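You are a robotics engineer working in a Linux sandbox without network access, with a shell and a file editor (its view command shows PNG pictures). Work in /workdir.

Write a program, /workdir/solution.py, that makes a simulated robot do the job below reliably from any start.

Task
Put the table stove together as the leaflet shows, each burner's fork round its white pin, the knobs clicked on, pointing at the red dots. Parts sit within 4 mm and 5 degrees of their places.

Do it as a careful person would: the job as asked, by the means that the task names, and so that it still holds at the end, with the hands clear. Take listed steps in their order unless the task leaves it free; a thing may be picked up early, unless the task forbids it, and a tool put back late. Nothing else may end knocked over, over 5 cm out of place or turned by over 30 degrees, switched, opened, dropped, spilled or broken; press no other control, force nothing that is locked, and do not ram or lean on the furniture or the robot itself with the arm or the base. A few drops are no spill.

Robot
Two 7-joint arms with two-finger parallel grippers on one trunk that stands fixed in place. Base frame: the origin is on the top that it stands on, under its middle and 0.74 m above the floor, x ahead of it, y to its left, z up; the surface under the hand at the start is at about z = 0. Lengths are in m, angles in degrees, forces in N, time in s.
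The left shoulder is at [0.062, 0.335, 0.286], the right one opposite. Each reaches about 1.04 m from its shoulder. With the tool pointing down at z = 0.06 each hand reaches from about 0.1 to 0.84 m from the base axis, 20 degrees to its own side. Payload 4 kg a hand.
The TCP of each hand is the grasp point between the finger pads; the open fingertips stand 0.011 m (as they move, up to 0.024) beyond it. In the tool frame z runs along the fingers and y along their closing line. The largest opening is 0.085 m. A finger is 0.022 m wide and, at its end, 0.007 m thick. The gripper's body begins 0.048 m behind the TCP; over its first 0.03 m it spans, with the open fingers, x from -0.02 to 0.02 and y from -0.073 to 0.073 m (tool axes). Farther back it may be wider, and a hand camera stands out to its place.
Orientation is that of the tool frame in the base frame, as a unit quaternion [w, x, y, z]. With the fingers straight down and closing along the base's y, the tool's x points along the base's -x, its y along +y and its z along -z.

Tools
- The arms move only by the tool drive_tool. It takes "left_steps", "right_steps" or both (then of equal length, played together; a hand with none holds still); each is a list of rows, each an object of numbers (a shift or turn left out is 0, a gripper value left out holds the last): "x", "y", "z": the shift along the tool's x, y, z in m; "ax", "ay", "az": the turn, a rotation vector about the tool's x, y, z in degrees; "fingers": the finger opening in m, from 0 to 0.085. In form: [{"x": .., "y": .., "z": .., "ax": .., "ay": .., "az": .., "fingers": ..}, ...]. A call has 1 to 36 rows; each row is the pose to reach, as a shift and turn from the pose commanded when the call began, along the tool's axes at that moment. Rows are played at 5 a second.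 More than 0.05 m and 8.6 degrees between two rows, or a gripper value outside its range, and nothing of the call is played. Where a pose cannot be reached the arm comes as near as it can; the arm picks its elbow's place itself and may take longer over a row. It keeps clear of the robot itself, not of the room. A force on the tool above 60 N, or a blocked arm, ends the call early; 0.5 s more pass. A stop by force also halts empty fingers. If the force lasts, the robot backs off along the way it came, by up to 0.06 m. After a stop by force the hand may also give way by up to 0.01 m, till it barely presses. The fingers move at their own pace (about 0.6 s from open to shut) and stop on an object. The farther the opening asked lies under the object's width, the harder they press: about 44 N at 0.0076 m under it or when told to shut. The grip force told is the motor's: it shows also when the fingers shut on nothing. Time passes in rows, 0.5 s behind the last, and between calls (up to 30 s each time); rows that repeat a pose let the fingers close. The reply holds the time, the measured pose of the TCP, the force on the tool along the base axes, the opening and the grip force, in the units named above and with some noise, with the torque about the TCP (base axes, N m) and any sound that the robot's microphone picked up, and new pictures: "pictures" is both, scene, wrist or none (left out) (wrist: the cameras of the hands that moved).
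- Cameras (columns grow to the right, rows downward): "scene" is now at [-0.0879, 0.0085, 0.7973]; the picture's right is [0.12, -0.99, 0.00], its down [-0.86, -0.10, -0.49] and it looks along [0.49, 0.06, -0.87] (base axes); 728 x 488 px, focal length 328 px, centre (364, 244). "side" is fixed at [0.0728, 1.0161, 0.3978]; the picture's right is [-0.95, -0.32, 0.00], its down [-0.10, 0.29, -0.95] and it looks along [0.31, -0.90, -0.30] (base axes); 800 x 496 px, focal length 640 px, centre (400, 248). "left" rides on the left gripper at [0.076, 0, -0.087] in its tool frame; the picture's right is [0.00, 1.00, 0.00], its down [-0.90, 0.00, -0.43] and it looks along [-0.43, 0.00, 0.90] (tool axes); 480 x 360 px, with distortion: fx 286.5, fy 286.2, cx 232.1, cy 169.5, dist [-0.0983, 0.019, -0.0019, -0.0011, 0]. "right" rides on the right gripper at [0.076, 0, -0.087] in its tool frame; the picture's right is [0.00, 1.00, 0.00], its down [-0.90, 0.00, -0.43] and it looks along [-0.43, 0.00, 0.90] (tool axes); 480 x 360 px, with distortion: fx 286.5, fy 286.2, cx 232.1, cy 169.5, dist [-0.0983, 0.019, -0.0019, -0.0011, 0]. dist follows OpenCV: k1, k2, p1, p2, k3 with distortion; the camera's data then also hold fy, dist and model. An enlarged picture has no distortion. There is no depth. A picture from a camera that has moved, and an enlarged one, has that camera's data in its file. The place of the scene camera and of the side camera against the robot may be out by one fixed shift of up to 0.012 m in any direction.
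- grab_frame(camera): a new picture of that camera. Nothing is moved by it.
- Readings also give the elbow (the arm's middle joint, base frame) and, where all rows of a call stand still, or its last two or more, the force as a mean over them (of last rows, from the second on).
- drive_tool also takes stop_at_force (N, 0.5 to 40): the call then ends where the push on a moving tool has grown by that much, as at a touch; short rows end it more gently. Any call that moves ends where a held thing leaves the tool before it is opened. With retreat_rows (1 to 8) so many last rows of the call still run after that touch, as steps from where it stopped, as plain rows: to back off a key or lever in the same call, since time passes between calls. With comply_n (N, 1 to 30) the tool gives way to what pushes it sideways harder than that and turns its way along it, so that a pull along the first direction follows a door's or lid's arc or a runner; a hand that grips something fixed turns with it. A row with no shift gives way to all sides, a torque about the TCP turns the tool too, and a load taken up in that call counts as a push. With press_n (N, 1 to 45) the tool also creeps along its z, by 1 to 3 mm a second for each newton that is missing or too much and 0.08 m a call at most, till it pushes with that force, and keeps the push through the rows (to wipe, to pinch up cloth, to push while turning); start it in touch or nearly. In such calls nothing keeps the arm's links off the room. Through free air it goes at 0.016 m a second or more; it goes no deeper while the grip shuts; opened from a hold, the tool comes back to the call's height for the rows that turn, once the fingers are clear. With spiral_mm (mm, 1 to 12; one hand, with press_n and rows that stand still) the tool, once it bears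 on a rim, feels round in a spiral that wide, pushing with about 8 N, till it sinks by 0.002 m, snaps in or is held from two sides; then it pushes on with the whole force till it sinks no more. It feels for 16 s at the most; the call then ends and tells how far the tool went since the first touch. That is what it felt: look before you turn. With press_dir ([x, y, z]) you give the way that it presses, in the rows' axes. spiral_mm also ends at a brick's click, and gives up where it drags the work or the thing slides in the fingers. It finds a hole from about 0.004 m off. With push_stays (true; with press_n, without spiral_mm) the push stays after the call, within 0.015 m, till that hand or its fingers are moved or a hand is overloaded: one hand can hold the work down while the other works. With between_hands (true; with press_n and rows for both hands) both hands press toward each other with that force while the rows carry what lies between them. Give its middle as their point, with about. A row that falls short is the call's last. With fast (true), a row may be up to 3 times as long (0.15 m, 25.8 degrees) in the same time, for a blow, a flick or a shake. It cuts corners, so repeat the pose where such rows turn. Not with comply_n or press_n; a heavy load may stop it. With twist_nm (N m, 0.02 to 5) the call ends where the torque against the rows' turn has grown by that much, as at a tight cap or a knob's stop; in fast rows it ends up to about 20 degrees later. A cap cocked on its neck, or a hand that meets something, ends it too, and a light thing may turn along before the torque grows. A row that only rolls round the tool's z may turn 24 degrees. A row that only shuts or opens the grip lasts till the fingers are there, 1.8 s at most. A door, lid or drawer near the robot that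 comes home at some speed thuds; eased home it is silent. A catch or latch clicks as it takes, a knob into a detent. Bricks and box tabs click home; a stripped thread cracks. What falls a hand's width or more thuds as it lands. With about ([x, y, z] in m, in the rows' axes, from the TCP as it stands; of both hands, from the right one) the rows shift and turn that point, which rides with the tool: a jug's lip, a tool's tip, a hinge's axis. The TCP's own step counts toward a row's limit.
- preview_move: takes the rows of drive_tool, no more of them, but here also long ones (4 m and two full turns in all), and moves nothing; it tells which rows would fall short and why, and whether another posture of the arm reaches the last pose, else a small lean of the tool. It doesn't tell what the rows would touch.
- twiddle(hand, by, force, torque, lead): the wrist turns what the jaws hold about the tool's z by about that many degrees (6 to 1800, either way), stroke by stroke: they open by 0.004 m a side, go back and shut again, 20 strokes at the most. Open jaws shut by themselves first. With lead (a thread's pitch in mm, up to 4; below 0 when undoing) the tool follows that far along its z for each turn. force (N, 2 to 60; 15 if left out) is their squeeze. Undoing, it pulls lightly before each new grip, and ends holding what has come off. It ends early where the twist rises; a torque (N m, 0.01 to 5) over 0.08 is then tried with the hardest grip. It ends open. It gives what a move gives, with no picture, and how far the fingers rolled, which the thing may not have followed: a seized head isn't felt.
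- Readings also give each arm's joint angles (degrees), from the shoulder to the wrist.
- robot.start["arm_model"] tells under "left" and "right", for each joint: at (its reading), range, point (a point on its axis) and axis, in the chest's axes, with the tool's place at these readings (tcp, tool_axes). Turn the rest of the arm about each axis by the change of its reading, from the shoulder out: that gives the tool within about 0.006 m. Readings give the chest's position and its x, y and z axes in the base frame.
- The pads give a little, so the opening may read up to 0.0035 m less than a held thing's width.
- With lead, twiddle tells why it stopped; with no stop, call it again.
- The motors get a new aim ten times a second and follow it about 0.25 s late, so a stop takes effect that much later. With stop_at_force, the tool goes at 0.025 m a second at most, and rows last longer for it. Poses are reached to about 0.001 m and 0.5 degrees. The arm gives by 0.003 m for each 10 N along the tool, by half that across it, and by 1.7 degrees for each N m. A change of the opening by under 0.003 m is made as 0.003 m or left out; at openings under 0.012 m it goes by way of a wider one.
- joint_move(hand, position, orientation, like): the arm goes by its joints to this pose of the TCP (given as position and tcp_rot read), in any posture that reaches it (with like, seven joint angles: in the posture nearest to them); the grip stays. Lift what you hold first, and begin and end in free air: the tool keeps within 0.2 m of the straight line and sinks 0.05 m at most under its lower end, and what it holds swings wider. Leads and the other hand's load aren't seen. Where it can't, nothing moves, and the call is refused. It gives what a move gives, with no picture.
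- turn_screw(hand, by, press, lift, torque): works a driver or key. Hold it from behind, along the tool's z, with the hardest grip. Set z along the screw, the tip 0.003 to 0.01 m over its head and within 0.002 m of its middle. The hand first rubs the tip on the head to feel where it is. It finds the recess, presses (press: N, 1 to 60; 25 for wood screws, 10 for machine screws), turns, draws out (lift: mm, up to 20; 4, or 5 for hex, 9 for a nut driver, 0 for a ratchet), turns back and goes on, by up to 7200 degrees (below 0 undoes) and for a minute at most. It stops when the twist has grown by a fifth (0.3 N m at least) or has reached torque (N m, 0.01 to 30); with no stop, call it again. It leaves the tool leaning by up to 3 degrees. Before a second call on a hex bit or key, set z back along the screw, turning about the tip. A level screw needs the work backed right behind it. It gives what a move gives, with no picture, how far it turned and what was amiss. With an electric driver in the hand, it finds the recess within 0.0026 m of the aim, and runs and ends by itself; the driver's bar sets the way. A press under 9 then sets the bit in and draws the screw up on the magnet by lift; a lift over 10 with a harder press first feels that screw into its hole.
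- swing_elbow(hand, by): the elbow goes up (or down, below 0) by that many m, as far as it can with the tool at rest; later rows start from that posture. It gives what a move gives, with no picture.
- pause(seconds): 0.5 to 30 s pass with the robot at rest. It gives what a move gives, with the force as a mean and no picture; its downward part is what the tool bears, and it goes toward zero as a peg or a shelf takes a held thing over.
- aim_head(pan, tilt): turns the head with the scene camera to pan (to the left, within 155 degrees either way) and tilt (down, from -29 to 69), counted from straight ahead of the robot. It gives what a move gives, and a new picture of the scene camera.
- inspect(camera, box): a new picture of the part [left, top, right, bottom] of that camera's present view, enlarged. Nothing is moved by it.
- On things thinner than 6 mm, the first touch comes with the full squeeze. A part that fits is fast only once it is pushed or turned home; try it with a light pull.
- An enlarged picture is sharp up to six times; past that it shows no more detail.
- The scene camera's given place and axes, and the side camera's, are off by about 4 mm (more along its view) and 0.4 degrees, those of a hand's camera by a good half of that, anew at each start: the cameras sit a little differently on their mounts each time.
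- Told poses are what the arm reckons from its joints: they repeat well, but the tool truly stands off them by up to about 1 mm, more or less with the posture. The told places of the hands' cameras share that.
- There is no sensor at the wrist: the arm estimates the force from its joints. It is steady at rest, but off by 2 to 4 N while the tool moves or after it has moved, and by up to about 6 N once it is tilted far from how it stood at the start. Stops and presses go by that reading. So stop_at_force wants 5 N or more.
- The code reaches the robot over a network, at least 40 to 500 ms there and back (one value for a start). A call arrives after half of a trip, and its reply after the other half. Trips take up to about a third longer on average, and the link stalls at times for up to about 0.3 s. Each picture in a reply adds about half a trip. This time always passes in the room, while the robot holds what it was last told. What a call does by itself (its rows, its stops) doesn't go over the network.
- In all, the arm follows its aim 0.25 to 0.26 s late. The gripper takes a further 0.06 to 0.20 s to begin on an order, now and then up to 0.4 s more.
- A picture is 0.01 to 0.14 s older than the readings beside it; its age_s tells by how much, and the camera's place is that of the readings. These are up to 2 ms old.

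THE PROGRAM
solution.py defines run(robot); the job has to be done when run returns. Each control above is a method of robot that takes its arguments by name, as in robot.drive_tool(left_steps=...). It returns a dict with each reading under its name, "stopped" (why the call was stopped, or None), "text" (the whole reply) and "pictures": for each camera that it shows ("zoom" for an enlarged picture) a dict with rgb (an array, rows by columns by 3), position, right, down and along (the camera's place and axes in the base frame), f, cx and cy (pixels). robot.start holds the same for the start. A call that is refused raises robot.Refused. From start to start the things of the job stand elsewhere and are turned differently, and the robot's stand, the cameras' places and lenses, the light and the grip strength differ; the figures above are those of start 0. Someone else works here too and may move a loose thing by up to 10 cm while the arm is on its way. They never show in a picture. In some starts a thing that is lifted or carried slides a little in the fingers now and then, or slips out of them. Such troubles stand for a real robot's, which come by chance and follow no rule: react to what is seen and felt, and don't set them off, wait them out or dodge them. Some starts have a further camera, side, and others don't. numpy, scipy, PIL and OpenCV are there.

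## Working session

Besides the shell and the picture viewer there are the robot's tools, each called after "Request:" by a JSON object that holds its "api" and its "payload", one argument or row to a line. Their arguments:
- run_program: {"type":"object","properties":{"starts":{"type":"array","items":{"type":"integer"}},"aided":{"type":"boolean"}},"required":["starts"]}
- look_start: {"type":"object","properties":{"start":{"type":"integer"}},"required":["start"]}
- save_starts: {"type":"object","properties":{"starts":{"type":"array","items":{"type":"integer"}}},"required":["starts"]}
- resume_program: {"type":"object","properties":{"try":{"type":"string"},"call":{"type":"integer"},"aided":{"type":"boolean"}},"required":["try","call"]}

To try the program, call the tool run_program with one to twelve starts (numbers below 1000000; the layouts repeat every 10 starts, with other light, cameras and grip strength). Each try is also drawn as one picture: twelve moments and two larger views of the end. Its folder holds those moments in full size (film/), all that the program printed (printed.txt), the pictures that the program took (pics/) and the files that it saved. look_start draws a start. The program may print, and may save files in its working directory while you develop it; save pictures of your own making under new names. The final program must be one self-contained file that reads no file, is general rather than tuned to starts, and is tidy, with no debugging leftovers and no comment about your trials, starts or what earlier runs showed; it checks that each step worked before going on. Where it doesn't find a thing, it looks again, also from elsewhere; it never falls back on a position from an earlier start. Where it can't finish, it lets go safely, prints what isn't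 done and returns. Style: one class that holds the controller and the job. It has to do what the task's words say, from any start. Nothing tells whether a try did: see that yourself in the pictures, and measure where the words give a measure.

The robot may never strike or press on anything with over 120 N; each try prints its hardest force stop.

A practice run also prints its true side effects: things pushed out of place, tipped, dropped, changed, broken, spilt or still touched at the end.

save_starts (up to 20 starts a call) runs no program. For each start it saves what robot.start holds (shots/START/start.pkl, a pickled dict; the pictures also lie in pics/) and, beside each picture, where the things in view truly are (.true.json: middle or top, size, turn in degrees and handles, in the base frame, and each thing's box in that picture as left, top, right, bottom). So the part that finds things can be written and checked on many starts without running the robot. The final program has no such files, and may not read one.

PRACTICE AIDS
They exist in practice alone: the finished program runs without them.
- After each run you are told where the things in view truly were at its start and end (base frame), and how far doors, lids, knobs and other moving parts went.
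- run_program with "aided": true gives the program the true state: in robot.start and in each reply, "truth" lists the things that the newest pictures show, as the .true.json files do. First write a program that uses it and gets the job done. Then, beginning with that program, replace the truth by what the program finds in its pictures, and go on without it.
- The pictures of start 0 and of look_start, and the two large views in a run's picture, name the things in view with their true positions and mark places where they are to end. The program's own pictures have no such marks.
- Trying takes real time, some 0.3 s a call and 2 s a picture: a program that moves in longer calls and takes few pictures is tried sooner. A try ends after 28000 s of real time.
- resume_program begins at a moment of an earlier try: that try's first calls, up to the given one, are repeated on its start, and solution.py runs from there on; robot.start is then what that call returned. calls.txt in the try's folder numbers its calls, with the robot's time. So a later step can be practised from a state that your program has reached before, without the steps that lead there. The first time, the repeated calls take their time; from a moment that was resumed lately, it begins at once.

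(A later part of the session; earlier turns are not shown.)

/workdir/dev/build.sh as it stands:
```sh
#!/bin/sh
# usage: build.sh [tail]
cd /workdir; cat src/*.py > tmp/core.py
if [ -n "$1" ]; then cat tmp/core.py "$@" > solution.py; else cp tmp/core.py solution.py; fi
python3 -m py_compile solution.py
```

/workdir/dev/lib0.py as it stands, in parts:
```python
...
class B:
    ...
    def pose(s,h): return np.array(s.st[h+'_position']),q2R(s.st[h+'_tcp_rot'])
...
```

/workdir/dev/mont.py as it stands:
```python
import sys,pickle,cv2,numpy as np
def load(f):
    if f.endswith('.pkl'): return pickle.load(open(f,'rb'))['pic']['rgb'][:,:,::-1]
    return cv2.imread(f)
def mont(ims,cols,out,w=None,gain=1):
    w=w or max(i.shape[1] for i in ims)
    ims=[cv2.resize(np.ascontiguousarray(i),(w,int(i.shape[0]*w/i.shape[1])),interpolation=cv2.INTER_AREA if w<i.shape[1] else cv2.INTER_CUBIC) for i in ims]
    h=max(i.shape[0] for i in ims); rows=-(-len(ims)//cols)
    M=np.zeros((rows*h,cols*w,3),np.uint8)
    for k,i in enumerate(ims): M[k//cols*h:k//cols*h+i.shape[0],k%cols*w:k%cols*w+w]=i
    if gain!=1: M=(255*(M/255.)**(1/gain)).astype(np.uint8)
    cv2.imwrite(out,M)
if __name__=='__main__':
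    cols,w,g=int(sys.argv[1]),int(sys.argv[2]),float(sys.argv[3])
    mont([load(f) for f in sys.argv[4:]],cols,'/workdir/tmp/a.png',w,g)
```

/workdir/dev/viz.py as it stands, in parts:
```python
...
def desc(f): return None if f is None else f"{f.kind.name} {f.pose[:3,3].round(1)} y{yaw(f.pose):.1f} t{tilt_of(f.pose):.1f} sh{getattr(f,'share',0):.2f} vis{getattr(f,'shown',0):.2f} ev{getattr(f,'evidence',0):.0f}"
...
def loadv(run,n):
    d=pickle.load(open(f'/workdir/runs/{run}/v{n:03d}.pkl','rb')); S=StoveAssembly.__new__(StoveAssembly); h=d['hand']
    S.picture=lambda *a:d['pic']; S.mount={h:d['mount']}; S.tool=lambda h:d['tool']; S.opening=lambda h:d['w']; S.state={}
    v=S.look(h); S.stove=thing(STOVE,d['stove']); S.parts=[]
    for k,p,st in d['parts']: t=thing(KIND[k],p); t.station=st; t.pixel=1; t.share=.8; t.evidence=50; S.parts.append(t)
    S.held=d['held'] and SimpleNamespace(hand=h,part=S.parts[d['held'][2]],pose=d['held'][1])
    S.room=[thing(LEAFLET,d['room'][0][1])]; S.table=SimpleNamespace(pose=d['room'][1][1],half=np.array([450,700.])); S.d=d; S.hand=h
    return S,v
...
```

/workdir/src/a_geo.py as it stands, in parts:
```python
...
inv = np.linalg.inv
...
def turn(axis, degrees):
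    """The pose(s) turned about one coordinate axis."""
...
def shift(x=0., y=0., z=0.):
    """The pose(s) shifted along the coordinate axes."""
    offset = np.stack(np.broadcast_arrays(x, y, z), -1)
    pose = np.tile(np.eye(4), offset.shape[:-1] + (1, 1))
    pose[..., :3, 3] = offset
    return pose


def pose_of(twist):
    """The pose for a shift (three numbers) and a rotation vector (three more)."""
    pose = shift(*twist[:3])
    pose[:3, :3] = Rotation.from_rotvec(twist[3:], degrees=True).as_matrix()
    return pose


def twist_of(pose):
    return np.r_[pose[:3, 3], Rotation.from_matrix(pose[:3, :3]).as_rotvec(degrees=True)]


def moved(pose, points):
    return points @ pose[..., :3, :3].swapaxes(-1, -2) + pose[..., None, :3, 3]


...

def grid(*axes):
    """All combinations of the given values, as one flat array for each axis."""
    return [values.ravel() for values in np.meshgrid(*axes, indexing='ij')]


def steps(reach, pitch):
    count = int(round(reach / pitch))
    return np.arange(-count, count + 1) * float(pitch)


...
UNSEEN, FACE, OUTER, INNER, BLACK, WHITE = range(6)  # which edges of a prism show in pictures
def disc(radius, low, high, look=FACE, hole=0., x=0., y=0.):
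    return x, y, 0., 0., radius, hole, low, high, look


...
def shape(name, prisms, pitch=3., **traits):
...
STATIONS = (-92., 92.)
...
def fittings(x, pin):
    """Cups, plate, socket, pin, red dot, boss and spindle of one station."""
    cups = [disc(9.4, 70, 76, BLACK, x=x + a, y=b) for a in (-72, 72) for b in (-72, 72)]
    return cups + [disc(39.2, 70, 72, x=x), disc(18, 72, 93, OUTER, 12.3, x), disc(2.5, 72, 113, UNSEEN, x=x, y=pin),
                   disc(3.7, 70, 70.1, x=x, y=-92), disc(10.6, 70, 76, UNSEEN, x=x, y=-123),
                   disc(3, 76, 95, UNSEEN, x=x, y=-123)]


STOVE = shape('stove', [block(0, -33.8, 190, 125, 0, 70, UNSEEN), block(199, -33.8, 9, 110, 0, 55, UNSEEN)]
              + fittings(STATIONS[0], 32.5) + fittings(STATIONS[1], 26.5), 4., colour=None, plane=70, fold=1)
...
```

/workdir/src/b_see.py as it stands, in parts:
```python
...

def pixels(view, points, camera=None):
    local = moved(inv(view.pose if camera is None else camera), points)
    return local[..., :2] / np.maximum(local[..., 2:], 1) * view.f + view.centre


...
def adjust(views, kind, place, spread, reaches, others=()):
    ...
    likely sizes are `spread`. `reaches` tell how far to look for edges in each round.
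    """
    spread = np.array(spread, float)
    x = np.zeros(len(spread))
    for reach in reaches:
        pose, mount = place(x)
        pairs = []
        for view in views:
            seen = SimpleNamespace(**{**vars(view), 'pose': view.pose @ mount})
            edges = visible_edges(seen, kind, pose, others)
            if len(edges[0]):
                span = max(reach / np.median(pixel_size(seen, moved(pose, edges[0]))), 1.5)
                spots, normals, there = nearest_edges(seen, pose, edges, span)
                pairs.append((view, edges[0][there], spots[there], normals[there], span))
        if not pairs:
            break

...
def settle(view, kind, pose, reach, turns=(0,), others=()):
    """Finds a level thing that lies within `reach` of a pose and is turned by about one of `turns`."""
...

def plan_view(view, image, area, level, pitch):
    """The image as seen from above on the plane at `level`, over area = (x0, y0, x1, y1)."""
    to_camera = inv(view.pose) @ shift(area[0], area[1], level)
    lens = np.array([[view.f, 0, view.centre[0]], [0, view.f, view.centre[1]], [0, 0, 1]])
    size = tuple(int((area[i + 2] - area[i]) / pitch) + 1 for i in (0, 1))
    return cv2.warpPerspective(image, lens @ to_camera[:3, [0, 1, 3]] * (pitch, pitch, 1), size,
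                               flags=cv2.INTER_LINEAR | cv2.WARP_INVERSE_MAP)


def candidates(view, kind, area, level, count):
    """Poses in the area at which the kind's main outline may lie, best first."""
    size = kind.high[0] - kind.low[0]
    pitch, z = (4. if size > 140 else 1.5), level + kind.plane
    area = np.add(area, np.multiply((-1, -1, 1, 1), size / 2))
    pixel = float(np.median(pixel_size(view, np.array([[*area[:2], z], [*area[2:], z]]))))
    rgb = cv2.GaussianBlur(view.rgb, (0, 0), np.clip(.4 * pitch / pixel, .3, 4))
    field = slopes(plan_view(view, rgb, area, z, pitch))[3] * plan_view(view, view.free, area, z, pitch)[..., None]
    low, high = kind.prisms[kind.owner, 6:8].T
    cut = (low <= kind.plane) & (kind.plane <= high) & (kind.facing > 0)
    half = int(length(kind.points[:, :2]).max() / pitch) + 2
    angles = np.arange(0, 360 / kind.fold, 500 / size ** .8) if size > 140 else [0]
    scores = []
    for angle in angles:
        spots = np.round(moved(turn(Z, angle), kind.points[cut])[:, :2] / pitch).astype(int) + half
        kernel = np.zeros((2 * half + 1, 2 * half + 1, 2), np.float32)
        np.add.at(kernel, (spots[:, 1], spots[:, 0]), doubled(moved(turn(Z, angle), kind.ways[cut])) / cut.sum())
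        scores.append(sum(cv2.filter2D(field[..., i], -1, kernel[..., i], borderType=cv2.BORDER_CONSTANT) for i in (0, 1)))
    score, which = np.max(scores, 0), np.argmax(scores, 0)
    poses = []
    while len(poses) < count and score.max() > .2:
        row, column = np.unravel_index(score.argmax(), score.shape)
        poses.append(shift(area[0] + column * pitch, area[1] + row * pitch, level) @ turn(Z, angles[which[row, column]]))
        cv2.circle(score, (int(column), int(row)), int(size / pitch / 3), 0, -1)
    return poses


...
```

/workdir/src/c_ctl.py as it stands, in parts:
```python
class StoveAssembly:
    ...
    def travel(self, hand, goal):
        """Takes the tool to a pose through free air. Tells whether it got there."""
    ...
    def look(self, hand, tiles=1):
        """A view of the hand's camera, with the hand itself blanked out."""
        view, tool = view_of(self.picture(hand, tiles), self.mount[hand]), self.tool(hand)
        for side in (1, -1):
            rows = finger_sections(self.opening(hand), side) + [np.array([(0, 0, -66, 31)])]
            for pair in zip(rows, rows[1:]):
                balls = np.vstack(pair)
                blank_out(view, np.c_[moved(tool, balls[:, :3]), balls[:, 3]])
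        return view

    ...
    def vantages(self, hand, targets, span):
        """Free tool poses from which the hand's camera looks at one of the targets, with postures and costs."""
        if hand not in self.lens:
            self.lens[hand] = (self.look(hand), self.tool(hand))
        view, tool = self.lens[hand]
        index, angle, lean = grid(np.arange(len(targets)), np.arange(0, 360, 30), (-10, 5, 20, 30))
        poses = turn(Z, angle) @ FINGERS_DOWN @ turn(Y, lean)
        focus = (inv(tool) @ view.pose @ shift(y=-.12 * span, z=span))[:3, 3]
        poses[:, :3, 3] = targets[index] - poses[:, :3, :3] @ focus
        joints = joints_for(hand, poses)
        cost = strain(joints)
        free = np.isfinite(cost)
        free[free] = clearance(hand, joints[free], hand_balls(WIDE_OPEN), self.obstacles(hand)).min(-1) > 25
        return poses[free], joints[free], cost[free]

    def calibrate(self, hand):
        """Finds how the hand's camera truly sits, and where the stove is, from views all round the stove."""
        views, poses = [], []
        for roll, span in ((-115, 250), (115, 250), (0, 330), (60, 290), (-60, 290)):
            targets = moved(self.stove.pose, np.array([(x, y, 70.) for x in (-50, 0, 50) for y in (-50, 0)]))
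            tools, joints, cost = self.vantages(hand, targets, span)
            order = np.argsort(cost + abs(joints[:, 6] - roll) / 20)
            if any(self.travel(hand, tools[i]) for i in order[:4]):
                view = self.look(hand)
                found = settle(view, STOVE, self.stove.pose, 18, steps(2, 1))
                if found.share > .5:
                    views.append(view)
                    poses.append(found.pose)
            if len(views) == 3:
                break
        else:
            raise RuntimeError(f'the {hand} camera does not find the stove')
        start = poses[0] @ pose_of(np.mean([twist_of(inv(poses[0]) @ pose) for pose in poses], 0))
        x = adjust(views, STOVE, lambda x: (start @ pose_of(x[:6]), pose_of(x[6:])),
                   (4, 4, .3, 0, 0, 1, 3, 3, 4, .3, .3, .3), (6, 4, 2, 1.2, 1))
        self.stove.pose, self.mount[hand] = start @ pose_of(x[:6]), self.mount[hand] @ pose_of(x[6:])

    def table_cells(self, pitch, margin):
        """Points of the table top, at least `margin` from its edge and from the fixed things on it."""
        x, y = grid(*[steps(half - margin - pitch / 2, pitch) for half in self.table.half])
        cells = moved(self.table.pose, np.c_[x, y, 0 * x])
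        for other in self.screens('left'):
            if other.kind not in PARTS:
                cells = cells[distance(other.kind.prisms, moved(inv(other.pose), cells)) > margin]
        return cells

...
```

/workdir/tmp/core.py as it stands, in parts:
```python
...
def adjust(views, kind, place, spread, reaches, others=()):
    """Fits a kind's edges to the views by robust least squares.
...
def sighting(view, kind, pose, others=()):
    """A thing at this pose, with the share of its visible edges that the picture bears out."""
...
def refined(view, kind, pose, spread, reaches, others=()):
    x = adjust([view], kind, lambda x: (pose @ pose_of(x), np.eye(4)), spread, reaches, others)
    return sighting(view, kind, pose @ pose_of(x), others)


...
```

View /workdir/tmp/a.png

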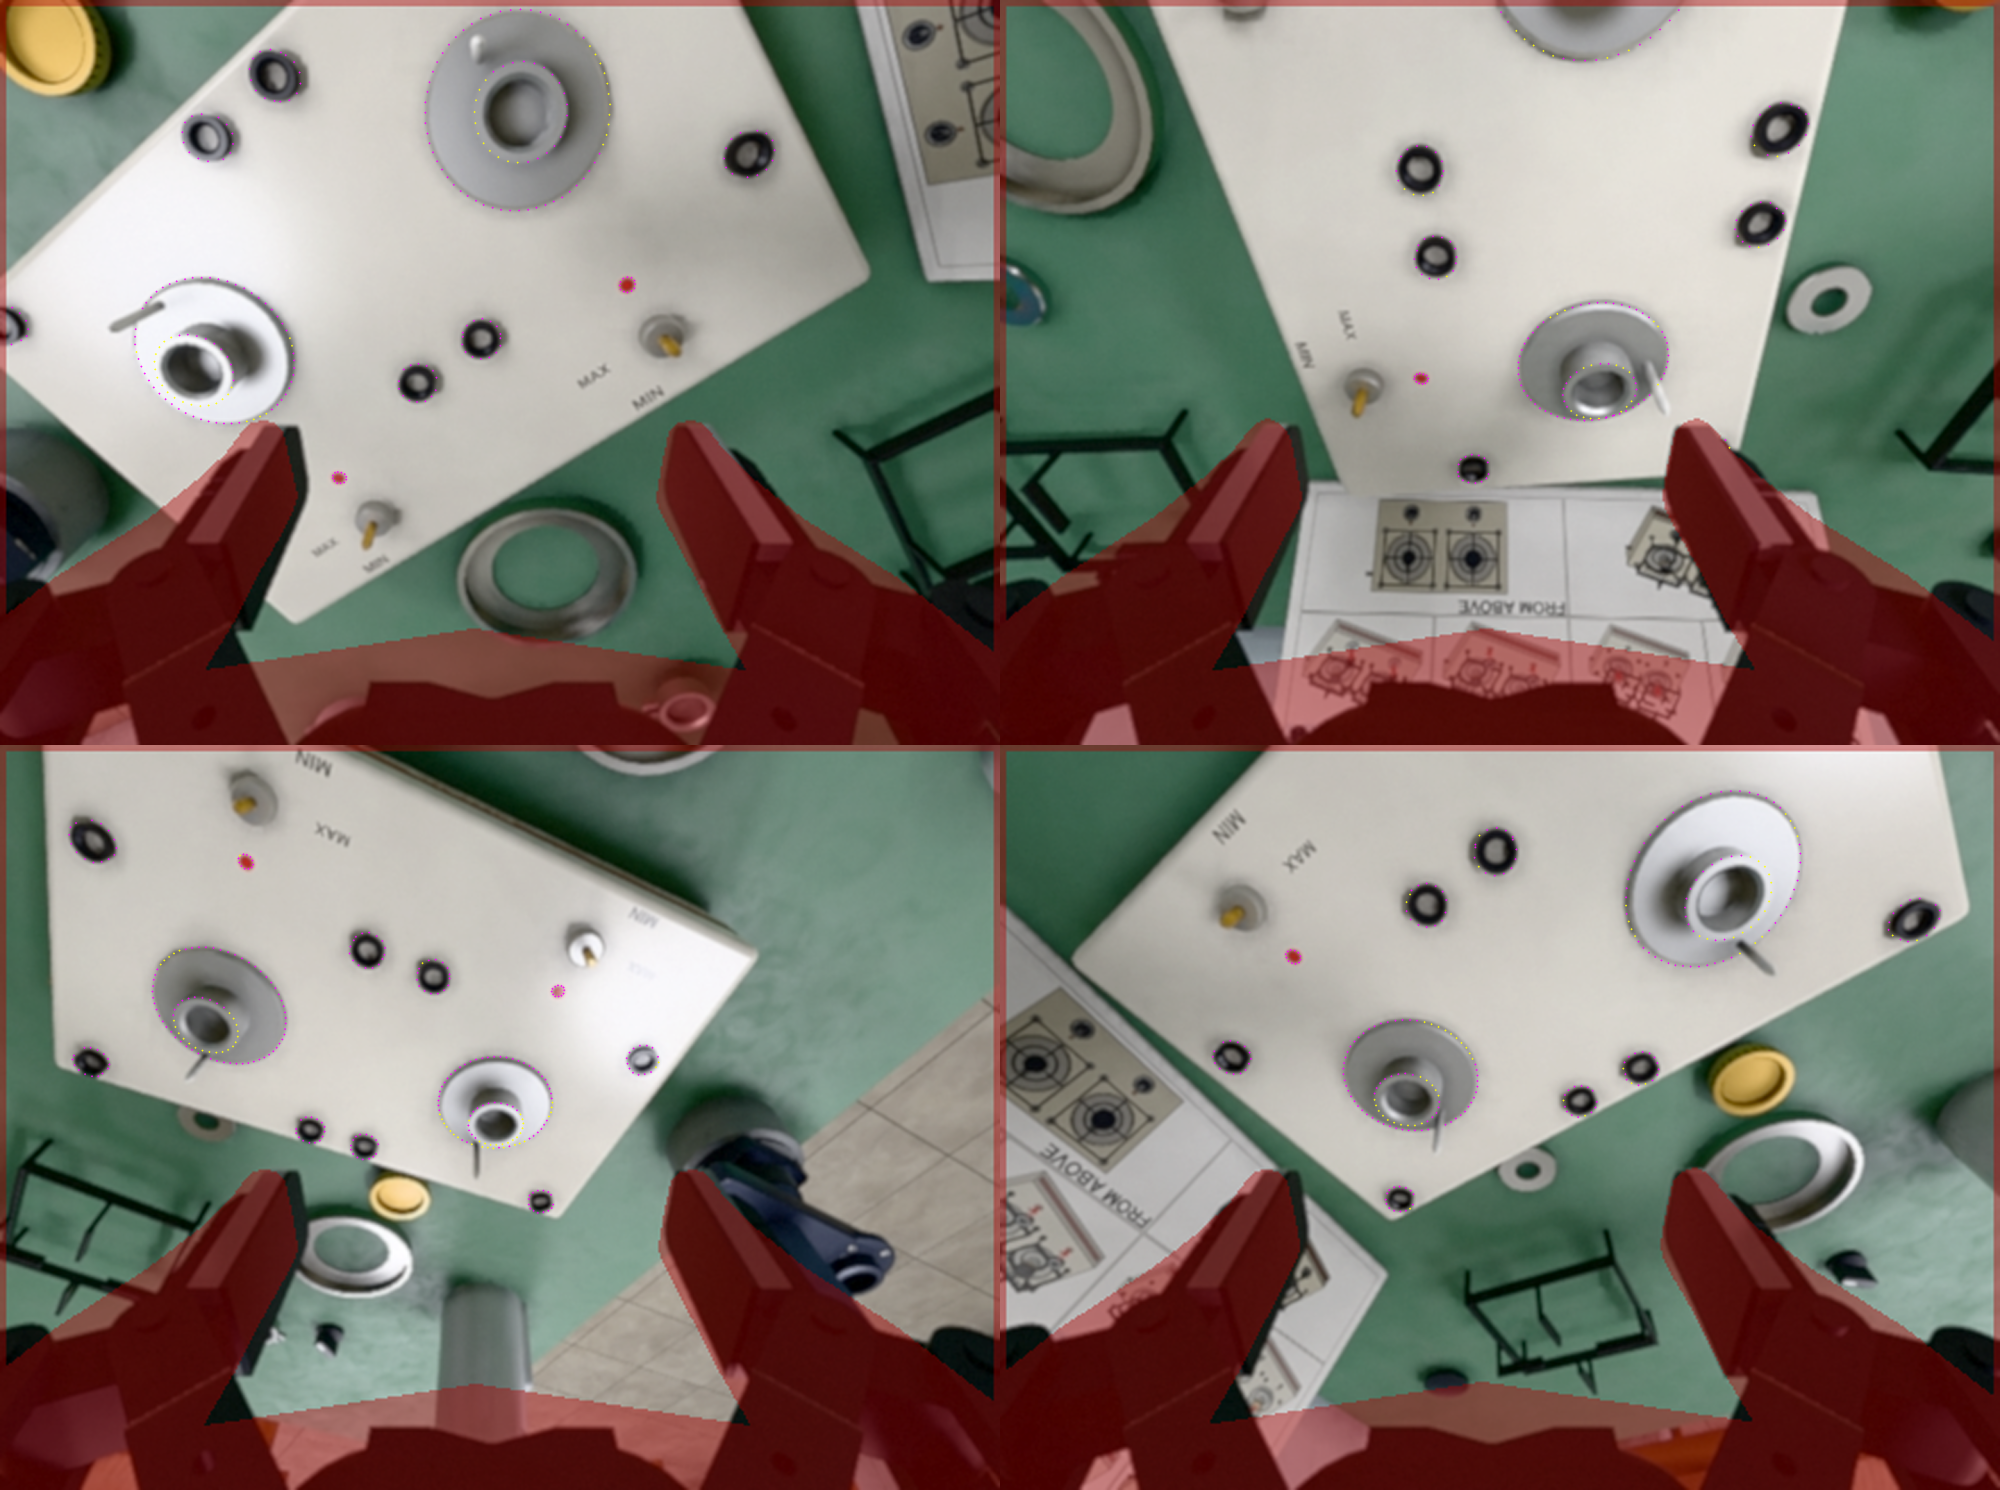

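```bash
cd /workdir; cat > tmp/t8.py <<'E'
import sys; sys.path.insert(0,'/workdir/dev')
from viz import *
views=[loadv('010_start0',n)[1] for n in (2,3,4,5,6)]
start=shift(316.8,32.2)@turn(Z,6.25)
x=adjust(views,STOVE,lambda x:(start@pose_of(x[:6]),pose_of(x[6:])),(4,4,.3,0,0,1,3,3,4,.3,.3,.3),(6,4,2,1.2,1))
P=start@pose_of(x[:6]); ws=[SimpleNamespace(**{**vars(v),'pose':v.pose@pose_of(x[6:])}) for v in views]
ws2=[]
for w in ws:
    f=refined(w,STOVE,P,(1,1,1,.3,.3,.3),(1.5,1,1)); ws2.append((w,f.pose)); print(desc(f))
for look,rs in ((OUTER,np.arange(15,19,.5)),(INNER,np.arange(11,14,.5))):
  for z in (90,91,92,93,94,95):
    row=[]
    for r in rs:
        k=shape('s',[disc(r if look==OUTER else 17,72,z,look,r if look==INNER else 12,x) for x in STATIONS],2.)
        row.append(np.mean([sighting(w,k,p).share for w,p in ws2]))
    print(look,z,np.round(np.array(row)*100).astype(int))
E
python3 tmp/t8.py
```

```text
stove [316.7  31.7  -0. ] y6.5 t0.1 sh0.80 vis0.79 ev398
stove [317.   31.9   0. ] y6.7 t0.1 sh0.87 vis0.62 ev338
stove [317.1  32.1  -0.9] y6.5 t0.1 sh0.82 vis0.91 ev476
stove [316.9  31.8  -0.5] y6.6 t0.0 sh0.81 vis0.83 ev423
stove [317.2  31.7  -0.4] y6.3 t0.2 sh0.69 vis0.80 ev273
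2 90 [39 40 46 48 40 31 27 23]
2 91 [36 43 50 51 47 36 29 20]
2 92 [41 36 41 48 45 45 36 23]
2 93 [41 29 28 30 37 45 47 40]
2 94 [47 25 11 15 31 48 49 46]
2 95 [44 23 15 13 28 42 48 44]
3 90 [29 35 46 54 50 47]
3 91 [33 39 49 60 58 52]
3 92 [32 39 47 56 55 52]
3 93 [30 38 40 42 53 58]
3 94 [26 29 35 37 50 66]
3 95 [21 26 32 39 52 63]
```

```bash
cd /workdir; python3 - <<'E'
import re
p='src/a_geo.py'; s=open(p).read()
s=s.replace("disc(18, 72, 93, OUTER, 12.3, x)","disc(17, 72, 92, UNSEEN, 12.5, x)")
open(p,'w').write(s)
p='src/c_ctl.py'; s=open(p).read()
s=s.replace("[np.array([(0, 0, -66, 31)])]","[np.array([(0, 0, -72, 25)])]")
s=s.replace("shift(y=-.12 * span, z=span)","shift(y=-.06 * span, z=span)")
a=s.index("    def calibrate"); b=s.index("    def table_cells")
s=s[:a]+'''    def calibrate(self, hand):
        """Finds how the hand's camera truly sits, and where the stove is, from views all round the stove."""
        views, poses = [], []
        for roll, span in ((-115, 270), (0, 340), (115, 270), (60, 300), (-60, 300), (-140, 330), (140, 330)):
            targets = moved(self.stove.pose, np.array([(x, y, 70.) for x in (-40, 0, 40) for y in (-30, 0)]))
            tools, joints, cost = self.vantages(hand, targets, span)
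            order = np.argsort(cost + abs(joints[:, 6] - roll) / 20)
            if any(self.travel(hand, tools[i]) for i in order[:4]):
                view = self.look(hand)
                found = settle(view, STOVE, self.stove.pose, 20, steps(2, 1))
                found = refined(view, STOVE, found.pose, (4, 4, 4, .5, .5, 1), (4, 2, 1.2, 1))
                if found.share > .55:
                    views.append(view)
                    poses.append(found.pose)
            if len(views) < 3:
                continue
            start = level(poses[0] @ pose_of(np.mean([twist_of(inv(poses[0]) @ pose) for pose in poses], 0)))
            x = adjust(views, STOVE, lambda x: (start @ pose_of(x[:6]), pose_of(x[6:])),
                       (4, 4, .3, 0, 0, 1, 3, 3, 4, .3, .3, .3), (6, 4, 2, 1.2, 1))
            stove, mount = start @ pose_of(x[:6]), pose_of(x[6:])
            if np.mean([sighting(remounted(view, mount), STOVE, stove).share for view in views]) > .55:
                self.stove.pose, self.mount[hand] = stove, self.mount[hand] @ mount
                return
        raise RuntimeError(f'the {hand} camera does not find the stove')

'''+s[b:]
open(p,'w').write(s)
p='src/b_see.py'; s=open(p).read()
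s=s.replace("seen = SimpleNamespace(**{**vars(view), 'pose': view.pose @ mount})","seen = remounted(view, mount)")
s=s.replace("def pixels(view",'''def remounted(view, mount):
    return SimpleNamespace(**{**vars(view), 'pose': view.pose @ mount})


def pixels(view''',1)
open(p,'w').write(s)
p='src/a_geo.py'; s=open(p).read()
s=s.replace("def grid(*axes)",'''def level(pose, height=0.):
    """The upright pose at this height with the same place and heading."""
    return shift(*pose[:2, 3], height) @ turn(Z, np.degrees(np.arctan2(pose[1, 0], pose[0, 0])))


def grid(*axes)''',1)
open(p,'w').write(s)
E
sed -i 's/def plan_view(view, image, area, level, pitch)/def plan_view(view, image, area, height, pitch)/; s/on the plane at `level`/on the plane at `height`/; s/shift(area\[0\], area\[1\], level)/shift(area[0], area[1], height)/; s/def candidates(view, kind, area, level, count)/def candidates(view, kind, area, height, count)/; s/1.5), level + kind.plane/1.5), height + kind.plane/; s/area\[1\] + row \* pitch, level)/area[1] + row * pitch, height)/' src/b_see.py; grep -n "level" src/b_see.py; dev/build.sh dev/log.py
```

```text
185:    """Finds a level thing that lies within `reach` of a pose and is turned by about one of `turns`."""
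237:    inside = level_distance(kind.prisms, x[:, None], y[:, None]) < -1.2
```

Request:
{"api": "run_program", "payload": {
  "starts": [0],
  "aided": true
}}

```text
start 0: the program ran to its end; ended at 844 s after 403 calls; force stops 0; side effects: none; picture: runs/011_start0/film.png
truly, at the start (base frame, m): table stove middle [0.329, -0.001, 0.057], turned 6.0 degrees; drip pan middle [0.231, 0.308, 0.008], turned -85.0 degrees; large burner middle [0.277, 0.467, 0.016], turned 70.0 degrees; large flame ring middle [0.225, 0.195, 0.01], turned 0.0 degrees; large burner cap middle [0.654, 0.468, 0.008], turned 35.0 degrees; pan support middle [0.458, 0.378, 0.037], turned -94.0 degrees; knob ring middle [0.406, 0.2, 0.005], turned -119.0 degrees; drip pan middle [0.281, -0.242, 0.008], turned -83.0 degrees; small burner middle [0.316, -0.397, 0.016], turned 77.0 degrees; small flame ring middle [0.164, -0.405, 0.01], turned -90.0 degrees; small burner cap middle [0.574, -0.46, 0.008], turned -75.0 degrees; pan support middle [0.582, -0.305, 0.037], turned 3.0 degrees; knob ring middle [0.402, -0.315, 0.005], turned -83.0 degrees; gas knob middle [0.195, 0.47, 0.014], turned -130.0 degrees; gas knob middle [0.39, -0.452, 0.014], turned 48.0 degrees; leaflet middle [0.685, 0.049, 0.133], turned -92.0 degrees
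truly, at the end (base frame, m): table stove middle [0.329, -0.001, 0.057], turned 6.0 degrees; drip pan middle [0.407, 0.042, 0.078], turned -80.0 degrees; large burner middle [0.224, 0.028, 0.092], turned 5.0 degrees; large flame ring middle [0.225, 0.021, 0.11], turned 4.0 degrees; large burner cap middle [0.226, 0.021, 0.12], turned -49.0 degrees; pan support middle [0.458, 0.378, 0.037], turned -94.0 degrees; knob ring middle [0.406, 0.2, 0.005], turned -119.0 degrees; drip pan middle [0.225, 0.022, 0.078], turned -92.0 degrees; small burner middle [0.408, 0.049, 0.092], turned 6.0 degrees; small flame ring middle [0.409, 0.044, 0.11], turned 172.0 degrees; small burner cap middle [0.41, 0.044, 0.12], turned -22.0 degrees; pan support middle [0.226, 0.023, 0.107], turned 97.0 degrees; knob ring middle [0.402, -0.315, 0.005], turned -83.0 degrees; gas knob middle [0.195, 0.47, 0.014], turned -130.0 degrees; gas knob middle [0.39, -0.452, 0.014], turned 48.0 degrees
Stopped: the pan support could not be fitted.
real 549 pics 125
```

```bash
cd /workdir; wc -l runs/011_start0/log.txt; grep -v " look " runs/011_start0/log.txt | cut -c1-230 | sed -n 1,110p
```

```text
579 runs/011_start0/log.txt
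   2 c2  travel left <189.8 574.1 368.0 y62.0 t0.0>  -> True err[-0.1  0.2  0.2] 0.3 q[ 58  -5   4 100   0  85   0] F[0.4, 0.9, -0.5] w85.0
   6 c5  travel right <189.8 -574.1 368.0 y-62.0 t0.0>  -> True err[ 0.  -0.2 -0.3] 0.3 q[-59  -5  -3 100   0  85   0] F[1.5, 1.5, -1.5] w85.0
  21 c7 survey  -> None [stove<307.7 27.0 0.0 y6.5 t0.0>s0.95n269,leaflet<579.7 45.5 4.1 y-91.1 t61.5>s1.00n140][452.5 705. ]
  27 c10  travel left <313.4 37.4 235.5 y60.0 t5.0>  -> True err[-0.1 -0.  -0.2] 0.4 q[ -52   16   -1  101    6   65 -116] F[-1.0, 2.8, -0.9] w85.0
  30 c12  travel left <317.2 -86.5 286.2 y-60.0 t10.0>  -> True err[ 0.1 -0.2 -0.5] 0.2 q[-57  34  -2  65   1  92   1] F[-1.5, 1.4, -0.5] w85.0
  32 c14  travel left <293.1 31.3 226.8 y180.0 t10.0>  -> True err[ 0.1  0.  -0.3] 0.3 q[-59  11   0 111  11  53 115] F[-0.3, -0.7, -1.6] w85.0
  33 c15 calibrate left  -> None <316.9 31.6 -0.1 y6.5 t0.0>[-2.06, 0.89, -4.45, 0.03, -0.0, -0.13]
  36 c18   travel left <189.8 574.1 368.0 y62.0 t0.0>  -> True err[-0.3  0.7 -0.1] 0.3 q[ 60  -5   2 100   0  85   0] F[0.2, 1.9, 0.8] w85.0
  39 c20  travel right <306.7 6.1 227.0 y180.0 t10.0>  -> True err[-0.4  0.4 -0.5] 0.2 q[  59   16    1  104  -11   55 -114] F[3.2, 0.9, 0.0] w85.0
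  41 c22  travel right <322.3 105.5 286.4 y60.0 t10.0>  -> True err[-0.1 -0.2 -0.4] 0.4 q[59 36  0 60  0 94 -1] F[0.8, 1.3, -0.9] w85.0
  44 c24  travel right <252.7 13.6 232.6 y-30.0 t20.0>  -> True err[ 0.3 -0.1 -0.3] 0.2 q[ 76  19  -1 102 -21  66 115] F[2.8, 3.0, -1.0] w85.0
  45 c25 calibrate right  -> None <316.8 32.2 -0.1 y6.3 t0.0>[-1.7, 0.37, -1.09, 0.1, -0.24, 0.01]
  48 c26  travel right <262.4 406.8 283.5 y90.0 t30.0>  -> True err[-0.1  0.1  0.2] 0.4 q[ 70  46   2  49  10  57 -22] F[-2.0, -2.8, -1.5] w85.0
  56 c30  take_stock right view  -> [] missing [drip pan,small burner,large flame ring,small flame ring,large burner cap,small burner cap,pan support,knob ring,gas knob]
  60 c31  travel right <482.6 -316.8 283.5 y-90.0 t30.0>  -> True err[-0.2  0.2 -0. ] 0.3 q[ 22  23  -1  90 -28  80 119] F[3.1, 4.5, -2.5] w85.0
  70 c35  take_stock right view  -> [] missing [drip pan,large flame ring,large burner cap,pan support,knob ring]
  74 c36  travel right <411.5 197.2 283.5 y120.0 t30.0>  -> True err[-0.   0.1 -0.3] 0.3 q[ 41  40   3  60  28  74 -83] F[-1.5, -1.4, -0.3] w85.0
  82 c40  take_stock right view  -> [] missing [drip pan,large flame ring,large burner cap,knob ring]
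  84 c41  travel right <180.3 -175.1 292.8 y180.0 t20.0>  -> True err[-0.3  0.1 -0.2] 0.1 q[  32   -2    2  115   11   84 -149] F[0.8, 0.6, 0.1] w85.0
  89 c45  take_stock right view  -> [] missing [large flame ring,large burner cap,knob ring]
  92 c47   travel right <189.8 -574.1 368.0 y-62.0 t0.0>  -> True err[0.  0.3 0.4] 0.3 q[-55  -5  -7 100   0  85   0] F[1.7, 2.0, -1.0] w85.0
  93 c48  travel left <515.4 485.1 284.0 y-0.0 t30.0>  -> True err[ 0.  -0.4 -0.1] 0.4 q[ 28   9   0 110 -23  37  43] F[0.4, -1.1, -2.0] w85.0
 102 c52  take_stock left view  -> [] missing [large flame ring,knob ring]
 105 c53   travel left <189.8 574.1 368.0 y62.0 t0.0>  -> True err[-0.3  0.1  0.1] 0.3 q[ 57  -5   5 100   0  85   0] F[-0.7, 1.1, -0.5] w85.0
 106 c54  travel right <262.6 -553.9 290.0 y-90.0 t5.0>  -> True err[ 0.5 -0.2 -0.1] 0.3 q[-48  -1   4 112  -4  67  46] F[0.4, -0.4, -0.4] w85.0
 116 c58  take_stock right view  -> [] missing [large flame ring]
 119 c59  travel right <514.3 -284.9 283.5 y-0.0 t30.0>  -> True err[0.4 0.2 0.5] 0.3 q[  8   4   0 115  -8  31  14] F[1.7, -0.1, -0.2] w85.0
 129 c63  take_stock right view  -> [] missing [large flame ring]
 132 c65   travel right <189.8 -574.1 368.0 y-62.0 t0.0>  -> True err[-0.1  0.3 -0.5] 0.2 q[-55  -5  -6 100  -1  85   1] F[2.0, -0.4, -1.0] w85.0
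 133 c66  travel left <-0.9 510.0 290.0 y150.0 t5.0>  -> True err[-0.2  0.2 -0.1] 0.1 q[ 99 -18   3 124   5  71 -50] F[-0.1, -0.3, 0.0] w85.0
 142 c70  take_stock left view  -> [] missing [large flame ring]
 145 c72  travel left <565.9 375.1 293.1 y-0.0 t20.0>  -> True err[-0.4 -0.5 -0.2] 0.2 q[ 7 15 -1 96 -3 50  8] F[-0.6, 1.4, -1.5] w85.0
 153 c76  take_stock left view  -> [large burner cap<653.7 467.2 0.0 y0.0 t0.0>s0.89n62] missing [large flame ring]
 156 c77  travel left <554.0 1.8 284.0 y-60.0 t30.0>  -> True err[ 0.  -0.6 -0. ] 0.2 q[-23  24  -3  88 -22  45  47] F[0.1, 0.3, -2.4] w85.0
 161 c81  take_stock left view  -> [] missing [large flame ring]
 163 c82  travel left <229.6 -175.1 284.0 y180.0 t30.0>  -> True err[-0.4  0.3 -0.4] 0.3 q[-56  43  -3  54 -23  98 121] F[-0.3, 2.5, -0.3] w85.0
 170 c86  take_stock left view  -> [] missing [large flame ring]
 173 c87  travel left <579.2 -151.9 293.1 y-60.0 t20.0>  -> True err[-0.1 -0.3 -0.6] 0.3 q[-40  44   0  46  -7  71  21] F[0.3, 2.2, -2.1] w85.0
 181 c91  take_stock left view  -> [] missing [large flame ring]
 181 c91 search [drip pan,large burner,small burner,large flame ring,small flame ring,large burner cap,small burner cap,pan support,knob ring,gas knob]  -> False [drip pan<232.8 306.8 0.0 y0.0 t0.0>s1.00n140,large burner<283.8 464
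 181 c91 > fit_part drip pan 0
 182 c91  plan drip pan<232.8 306.8 0.0 y0.0 t0.0>s1.00n140 0  -> plan right c1.4 lean-0 spotNone 
 183 c91  plan drip pan<280.3 -243.4 0.0 y0.0 t0.0>s0.82n121 0  -> plan left c0.6 lean-0 spotNone 
 184 c91   plan drip pan<280.3 -243.4 0.0 y0.0 t0.0>s0.82n121 0  -> plan left c0.6 lean-0 spotNone 
 187 c92   travel left <340.7 -227.2 131.6 y-75.0 t0.0>  -> True err[-0.7  0.2 -0.1] 0.2 q[-64  51   1  59  -1  70  12] F[-1.4, 0.6, -1.2] w85.0
 187 c93   fingers left 22  -> None w22.0
 191 c94   take_stock left view  -> [] missing [large flame ring]
 193 c95   measure left drip pan<280.9 -242.7 0.0 y0.0 t0.0>s1.00n138 4  -> True drip pan<280.9 -242.7 0.0 y0.0 t0.0>s1.00n138
 194 c95   plan drip pan<280.9 -242.7 0.0 y0.0 t0.0>s1.00n138 0  -> plan left c0.5 lean-0 spotNone 
 194 c96   slide left <341.3 -226.5 71.6 y-75.0 t0.0>  -> True err[-0.2  0.  -0.1] 0.3 q[-63  55   1  62   0  63  12] F[-0.6, 0.4, -0.8] w22.0
 195 c97   measure left drip pan<280.9 -242.9 0.0 y0.0 t0.0>s0.97n131 2  -> True drip pan<280.9 -242.9 0.0 y0.0 t0.0>s0.97n131
 195 c98   slide left <341.3 -226.7 53.6 y-75.0 t0.0>  -> True err[ 0.3 -0.6  0. ] 0.3 q[-63  57   0  63   0  61  12] F[-0.5, 1.7, -1.1] w22.0
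 196 c99   slide left <341.3 -226.7 31.6 y-75.0 t0.0> {'stop_at_force': 9} -> True err[-0.1  0.  -0.6] 0.3 q[-63  58   0  64   0  58  12] F[0.9, 2.5, 0.2] w22.0
 196 c100   fingers left 0  -> None w4.3
 197 c101   find_in_hand view  -> True drip pan<281.2 -241.5 1.5 y-0.3 t0.2>s0.82n97 change[-1.2 -0.7 -1.5][-0.2  0.1  0.3]
 198 c102   slide left <341.3 -226.7 71.6 y-75.0 t0.0>  -> True err[ 0.3  0.4 -0.5] 0.3 q[-63  55   0  62   0  63  12] F[-0.7, 0.1, -2.3] w4.0
 198 c102  pick drip pan<280.9 -242.9 0.0 y0.0 t0.0>s0.97n131 0  -> True 
 201 c104   travel left <286.8 27.8 158.1 y-83.4 t0.2>  -> True err[-0.1  0.5  0.2] 0.2 q[-51  20  -3 112   1  48  29] F[-1.1, -0.5, -0.6] w4.0
 202 c105   find_in_hand view  -> True drip pan<225.6 22.4 125.2 y-8.6 t1.4>s0.68n100 change[ 0.2 -0.4  1.6][ 0.9  0.2 -0. ]
 202 c105   find_stove view left  -> None stove<316.9 32.4 -0.1 y6.5 t0.0>s0.68n189
 202 c106   slide left <287.0 28.2 148.8 y-83.3 t0.8>  -> True err[0.4 0.3 0. ] 0.3 q[-50  22  -3 112   1  46  29] F[-0.2, -0.1, -0.4] w4.0
 203 c107   find_in_hand view  -> True drip pan<226.0 22.5 117.1 y-8.6 t1.3>s0.61n100 change[-0.1  0.1  0.5][-0.2  1.3  0.1]
 203 c107   find_stove view left  -> None stove<316.7 32.4 -0.1 y6.5 t0.0>s0.70n175
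 204 c108   slide left <286.8 27.3 149.5 y-83.2 t1.7>  -> True err[ 0.1 -0.2  0.3] 0.3 q[-51  22  -3 111   2  48  28] F[-0.8, 0.4, -0.4] w4.0
 205 c109   find_in_hand view  -> True drip pan<224.9 21.8 115.7 y-8.6 t0.2>s0.51n104 change[-0.2 -0.1  0.4][-0.1 -0.5  0. ]
 205 c109   find_stove view left  -> None stove<316.7 32.2 -0.1 y6.5 t0.0>s0.69n180
 207 c110    slide left <286.7 27.3 97.9 y-83.1 t1.2> {'stop_at_force': 7} -> False err[ 0.2 -0.1  3.5] 0.5 q[-51  27  -2 115   1  39  30] F[-0.4, 2.2, -0.8] w4.0
 207 c110   lower <286.7 27.3 101.9 y-83.1 t1.2> drip pan True  -> True 
 208 c111   fingers left 22  -> None w22.0
 208 c112   slide left <287.3 26.9 126.4 y-83.3 t1.2>  -> True err[-0.5  0.2 -0.4] 0.5 q[-52  25  -2 113   1  44  29] F[-1.3, 2.7, -1.8] w22.0
 209 c113   slide left <288.5 26.0 201.4 y-83.3 t1.2>  -> True err[-0.9 -0.6  0.6] 0.5 q[-51  18  -2 106   1  57  29] F[0.7, 0.4, -1.6] w22.0
 209 c113  set_down 0  -> True 
 210 c114  sits_right left drip pan<225.3 21.8 69.9 y-8.5 t0.0>s0.97n131 0  -> True drip pan<225.2 21.7 70.4 y-8.5 t0.5>s0.66n137
 210 c114 fit_part drip pan 0  -> None 
 210 c114 > fit_part drip pan 1
 211 c114   plan drip pan<232.8 306.8 0.0 y0.0 t0.0>s1.00n140 1  -> plan right c1.4 lean-0 spotNone 
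 213 c116    travel left <189.8 574.1 368.0 y62.0 t0.0>  -> True err[-0.3  0.2 -0.1] 0.4 q[ 60  -5   2 100   0  85   0] F[-0.2, 0.0, -1.1] w22.0
 216 c118   travel right <286.9 275.6 131.6 y60.0 t0.0>  -> True err[-0.3  0.2 -0.1] 0.2 q[69 55  2 51 -1 74 10] F[0.8, 1.2, -0.2] w85.0
 216 c119   fingers right 22  -> None w22.0
 221 c120   take_stock right view  -> [] missing []
 223 c121   measure right drip pan<231.3 306.9 0.0 y0.0 t0.0>s1.00n138 4  -> True drip pan<231.3 306.9 0.0 y0.0 t0.0>s1.00n138
 224 c121   plan drip pan<231.3 306.9 0.0 y0.0 t0.0>s1.00n138 1  -> plan right c0.5 lean-0 spotNone 
 224 c122   slide right <285.4 275.7 71.6 y60.0 t0.0>  -> True err[-0.2  0.   0.4] 0.3 q[69 58  2 56 -2 66 10] F[1.5, -0.8, -0.1] w22.0
 225 c123   measure right drip pan<231.1 307.1 0.0 y0.0 t0.0>s0.90n130 2  -> True drip pan<231.1 307.1 0.0 y0.0 t0.0>s0.90n130
 226 c124   slide right <285.2 275.8 53.6 y60.0 t0.0>  -> True err[0.3 0.1 0.4] 0.3 q[69 60  2 56 -2 64 10] F[0.4, -0.2, -0.9] w22.0
 226 c125   slide right <285.2 275.8 31.6 y60.0 t0.0> {'stop_at_force': 9} -> True err[ 0.3 -0.4 -0.7] 0.1 q[69 61  2 57 -2 62 10] F[1.3, 0.0, 1.3] w22.0
 227 c126   fingers right 0  -> None w3.2
 227 c127   find_in_hand view  -> True drip pan<232.4 307.3 1.5 y-0.2 t0.3>s0.83n102 change[ 0.8  0.7 -1.4][-0.1  0.2  0.2]
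 228 c128   slide right <285.2 275.8 71.6 y60.0 t0.0>  -> True err[ 0.3 -0.  -0.4] 0.1 q[69 58  2 55 -2 66 10] F[1.7, 1.1, -3.7] w3.2
 228 c128  pick drip pan<231.1 307.1 0.0 y0.0 t0.0>s0.90n130 1  -> True 
 231 c130   travel right <464.6 17.6 158.0 y66.7 t0.2>  -> True err[ 0.3 -0.1 -0.1] 0.1 q[ 40  38   2  80  -1  62 -25] F[1.1, 0.2, 0.0] w3.2
 232 c131   find_in_hand view  -> True drip pan<408.6 42.4 125.1 y6.6 t1.1>s0.74n103 change[0.3 0.6 2.3][-1.5 -0.   0.1]
 232 c131   find_stove view right  -> None stove<316.5 32.1 -0.1 y6.4 t0.0>s0.80n80
 233 c132   slide right <464.5 17.0 148.6 y66.7 t1.6>  -> True err[ 0.2 -0.1 -0.3] 0.2 q[ 38  39   2  80   0  62 -26] F[0.6, 0.4, -0.2] w3.2
 234 c133   find_in_hand view  -> True drip pan<408.3 42.4 117.7 y6.5 t1.1>s0.71n103 change[ 0.3  0.2 -0. ][-0.4  1.3  0. ]
 234 c133   find_stove view right  -> None stove<316.2 31.9 -0.1 y6.4 t0.0>s0.85n73
 234 c134   slide right <464.4 17.1 148.2 y66.7 t2.5>  -> True err[ 0.6 -0.4 -0.1] 0.1 q[ 38  40   2  79   0  63 -26] F[0.5, 0.5, -1.2] w3.2
 235 c135   find_in_hand view  -> True drip pan<408.6 42.1 117.9 y6.3 t0.6>s0.73n103 change[ 0.4  0.2 -0. ][-0.6  0.2  0.1]
 235 c135   find_stove view right  -> None stove<316.4 31.9 -0.1 y6.4 t0.0>s0.83n75
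 237 c136    slide right <464.6 16.9 95.5 y66.8 t3.1> {'stop_at_force': 7} -> False err[0.2 0.2 6.6] 0.5 q[ 38  43   3  82   0  57 -27] F[-0.8, 0.1, 0.4] w3.2
 237 c136   lower <464.6 16.9 99.5 y66.8 t3.1> drip pan True  -> True 
 238 c137   fingers right 22  -> None w22.0
 238 c138   slide right <466.0 17.2 127.1 y66.8 t2.8>  -> True err[-0.4 -0.5  0. ] 0.4 q[ 38  42   3  80   0  61 -26] F[1.2, 1.2, -2.1] w22.0
 239 c139   slide right <469.6 17.4 202.0 y66.8 t2.8>  -> True err[ 0.3 -0.2 -0.1] 0.5 q[ 38  38   3  72   0  73 -26] F[2.0, 1.1, -2.2] w22.0
 239 c139  set_down 1  -> True 
 240 c140  sits_right right drip pan<407.8 42.2 69.9 y6.4 t0.0>s0.90n130 1  -> True drip pan<407.4 42.0 70.4 y6.4 t0.6>s0.87n140
 240 c140 fit_part drip pan 1  -> None 
 240 c140 > fit_part large burner 0
 240 c140   plan large burner<283.8 464.4 0.0 y69.5 t0.0>s0.81n172 0  -> plan left c0.9 lean-0 spotNone 
 242 c142    travel right <189.8 -574.1 368.0 y-62.0 t0.0>  -> True err[-0.3  0.1  0.3] 0.3 q[-58  -5  -4 100   0  85   0] F[2.8, 1.0, -1.8] w22.0
```

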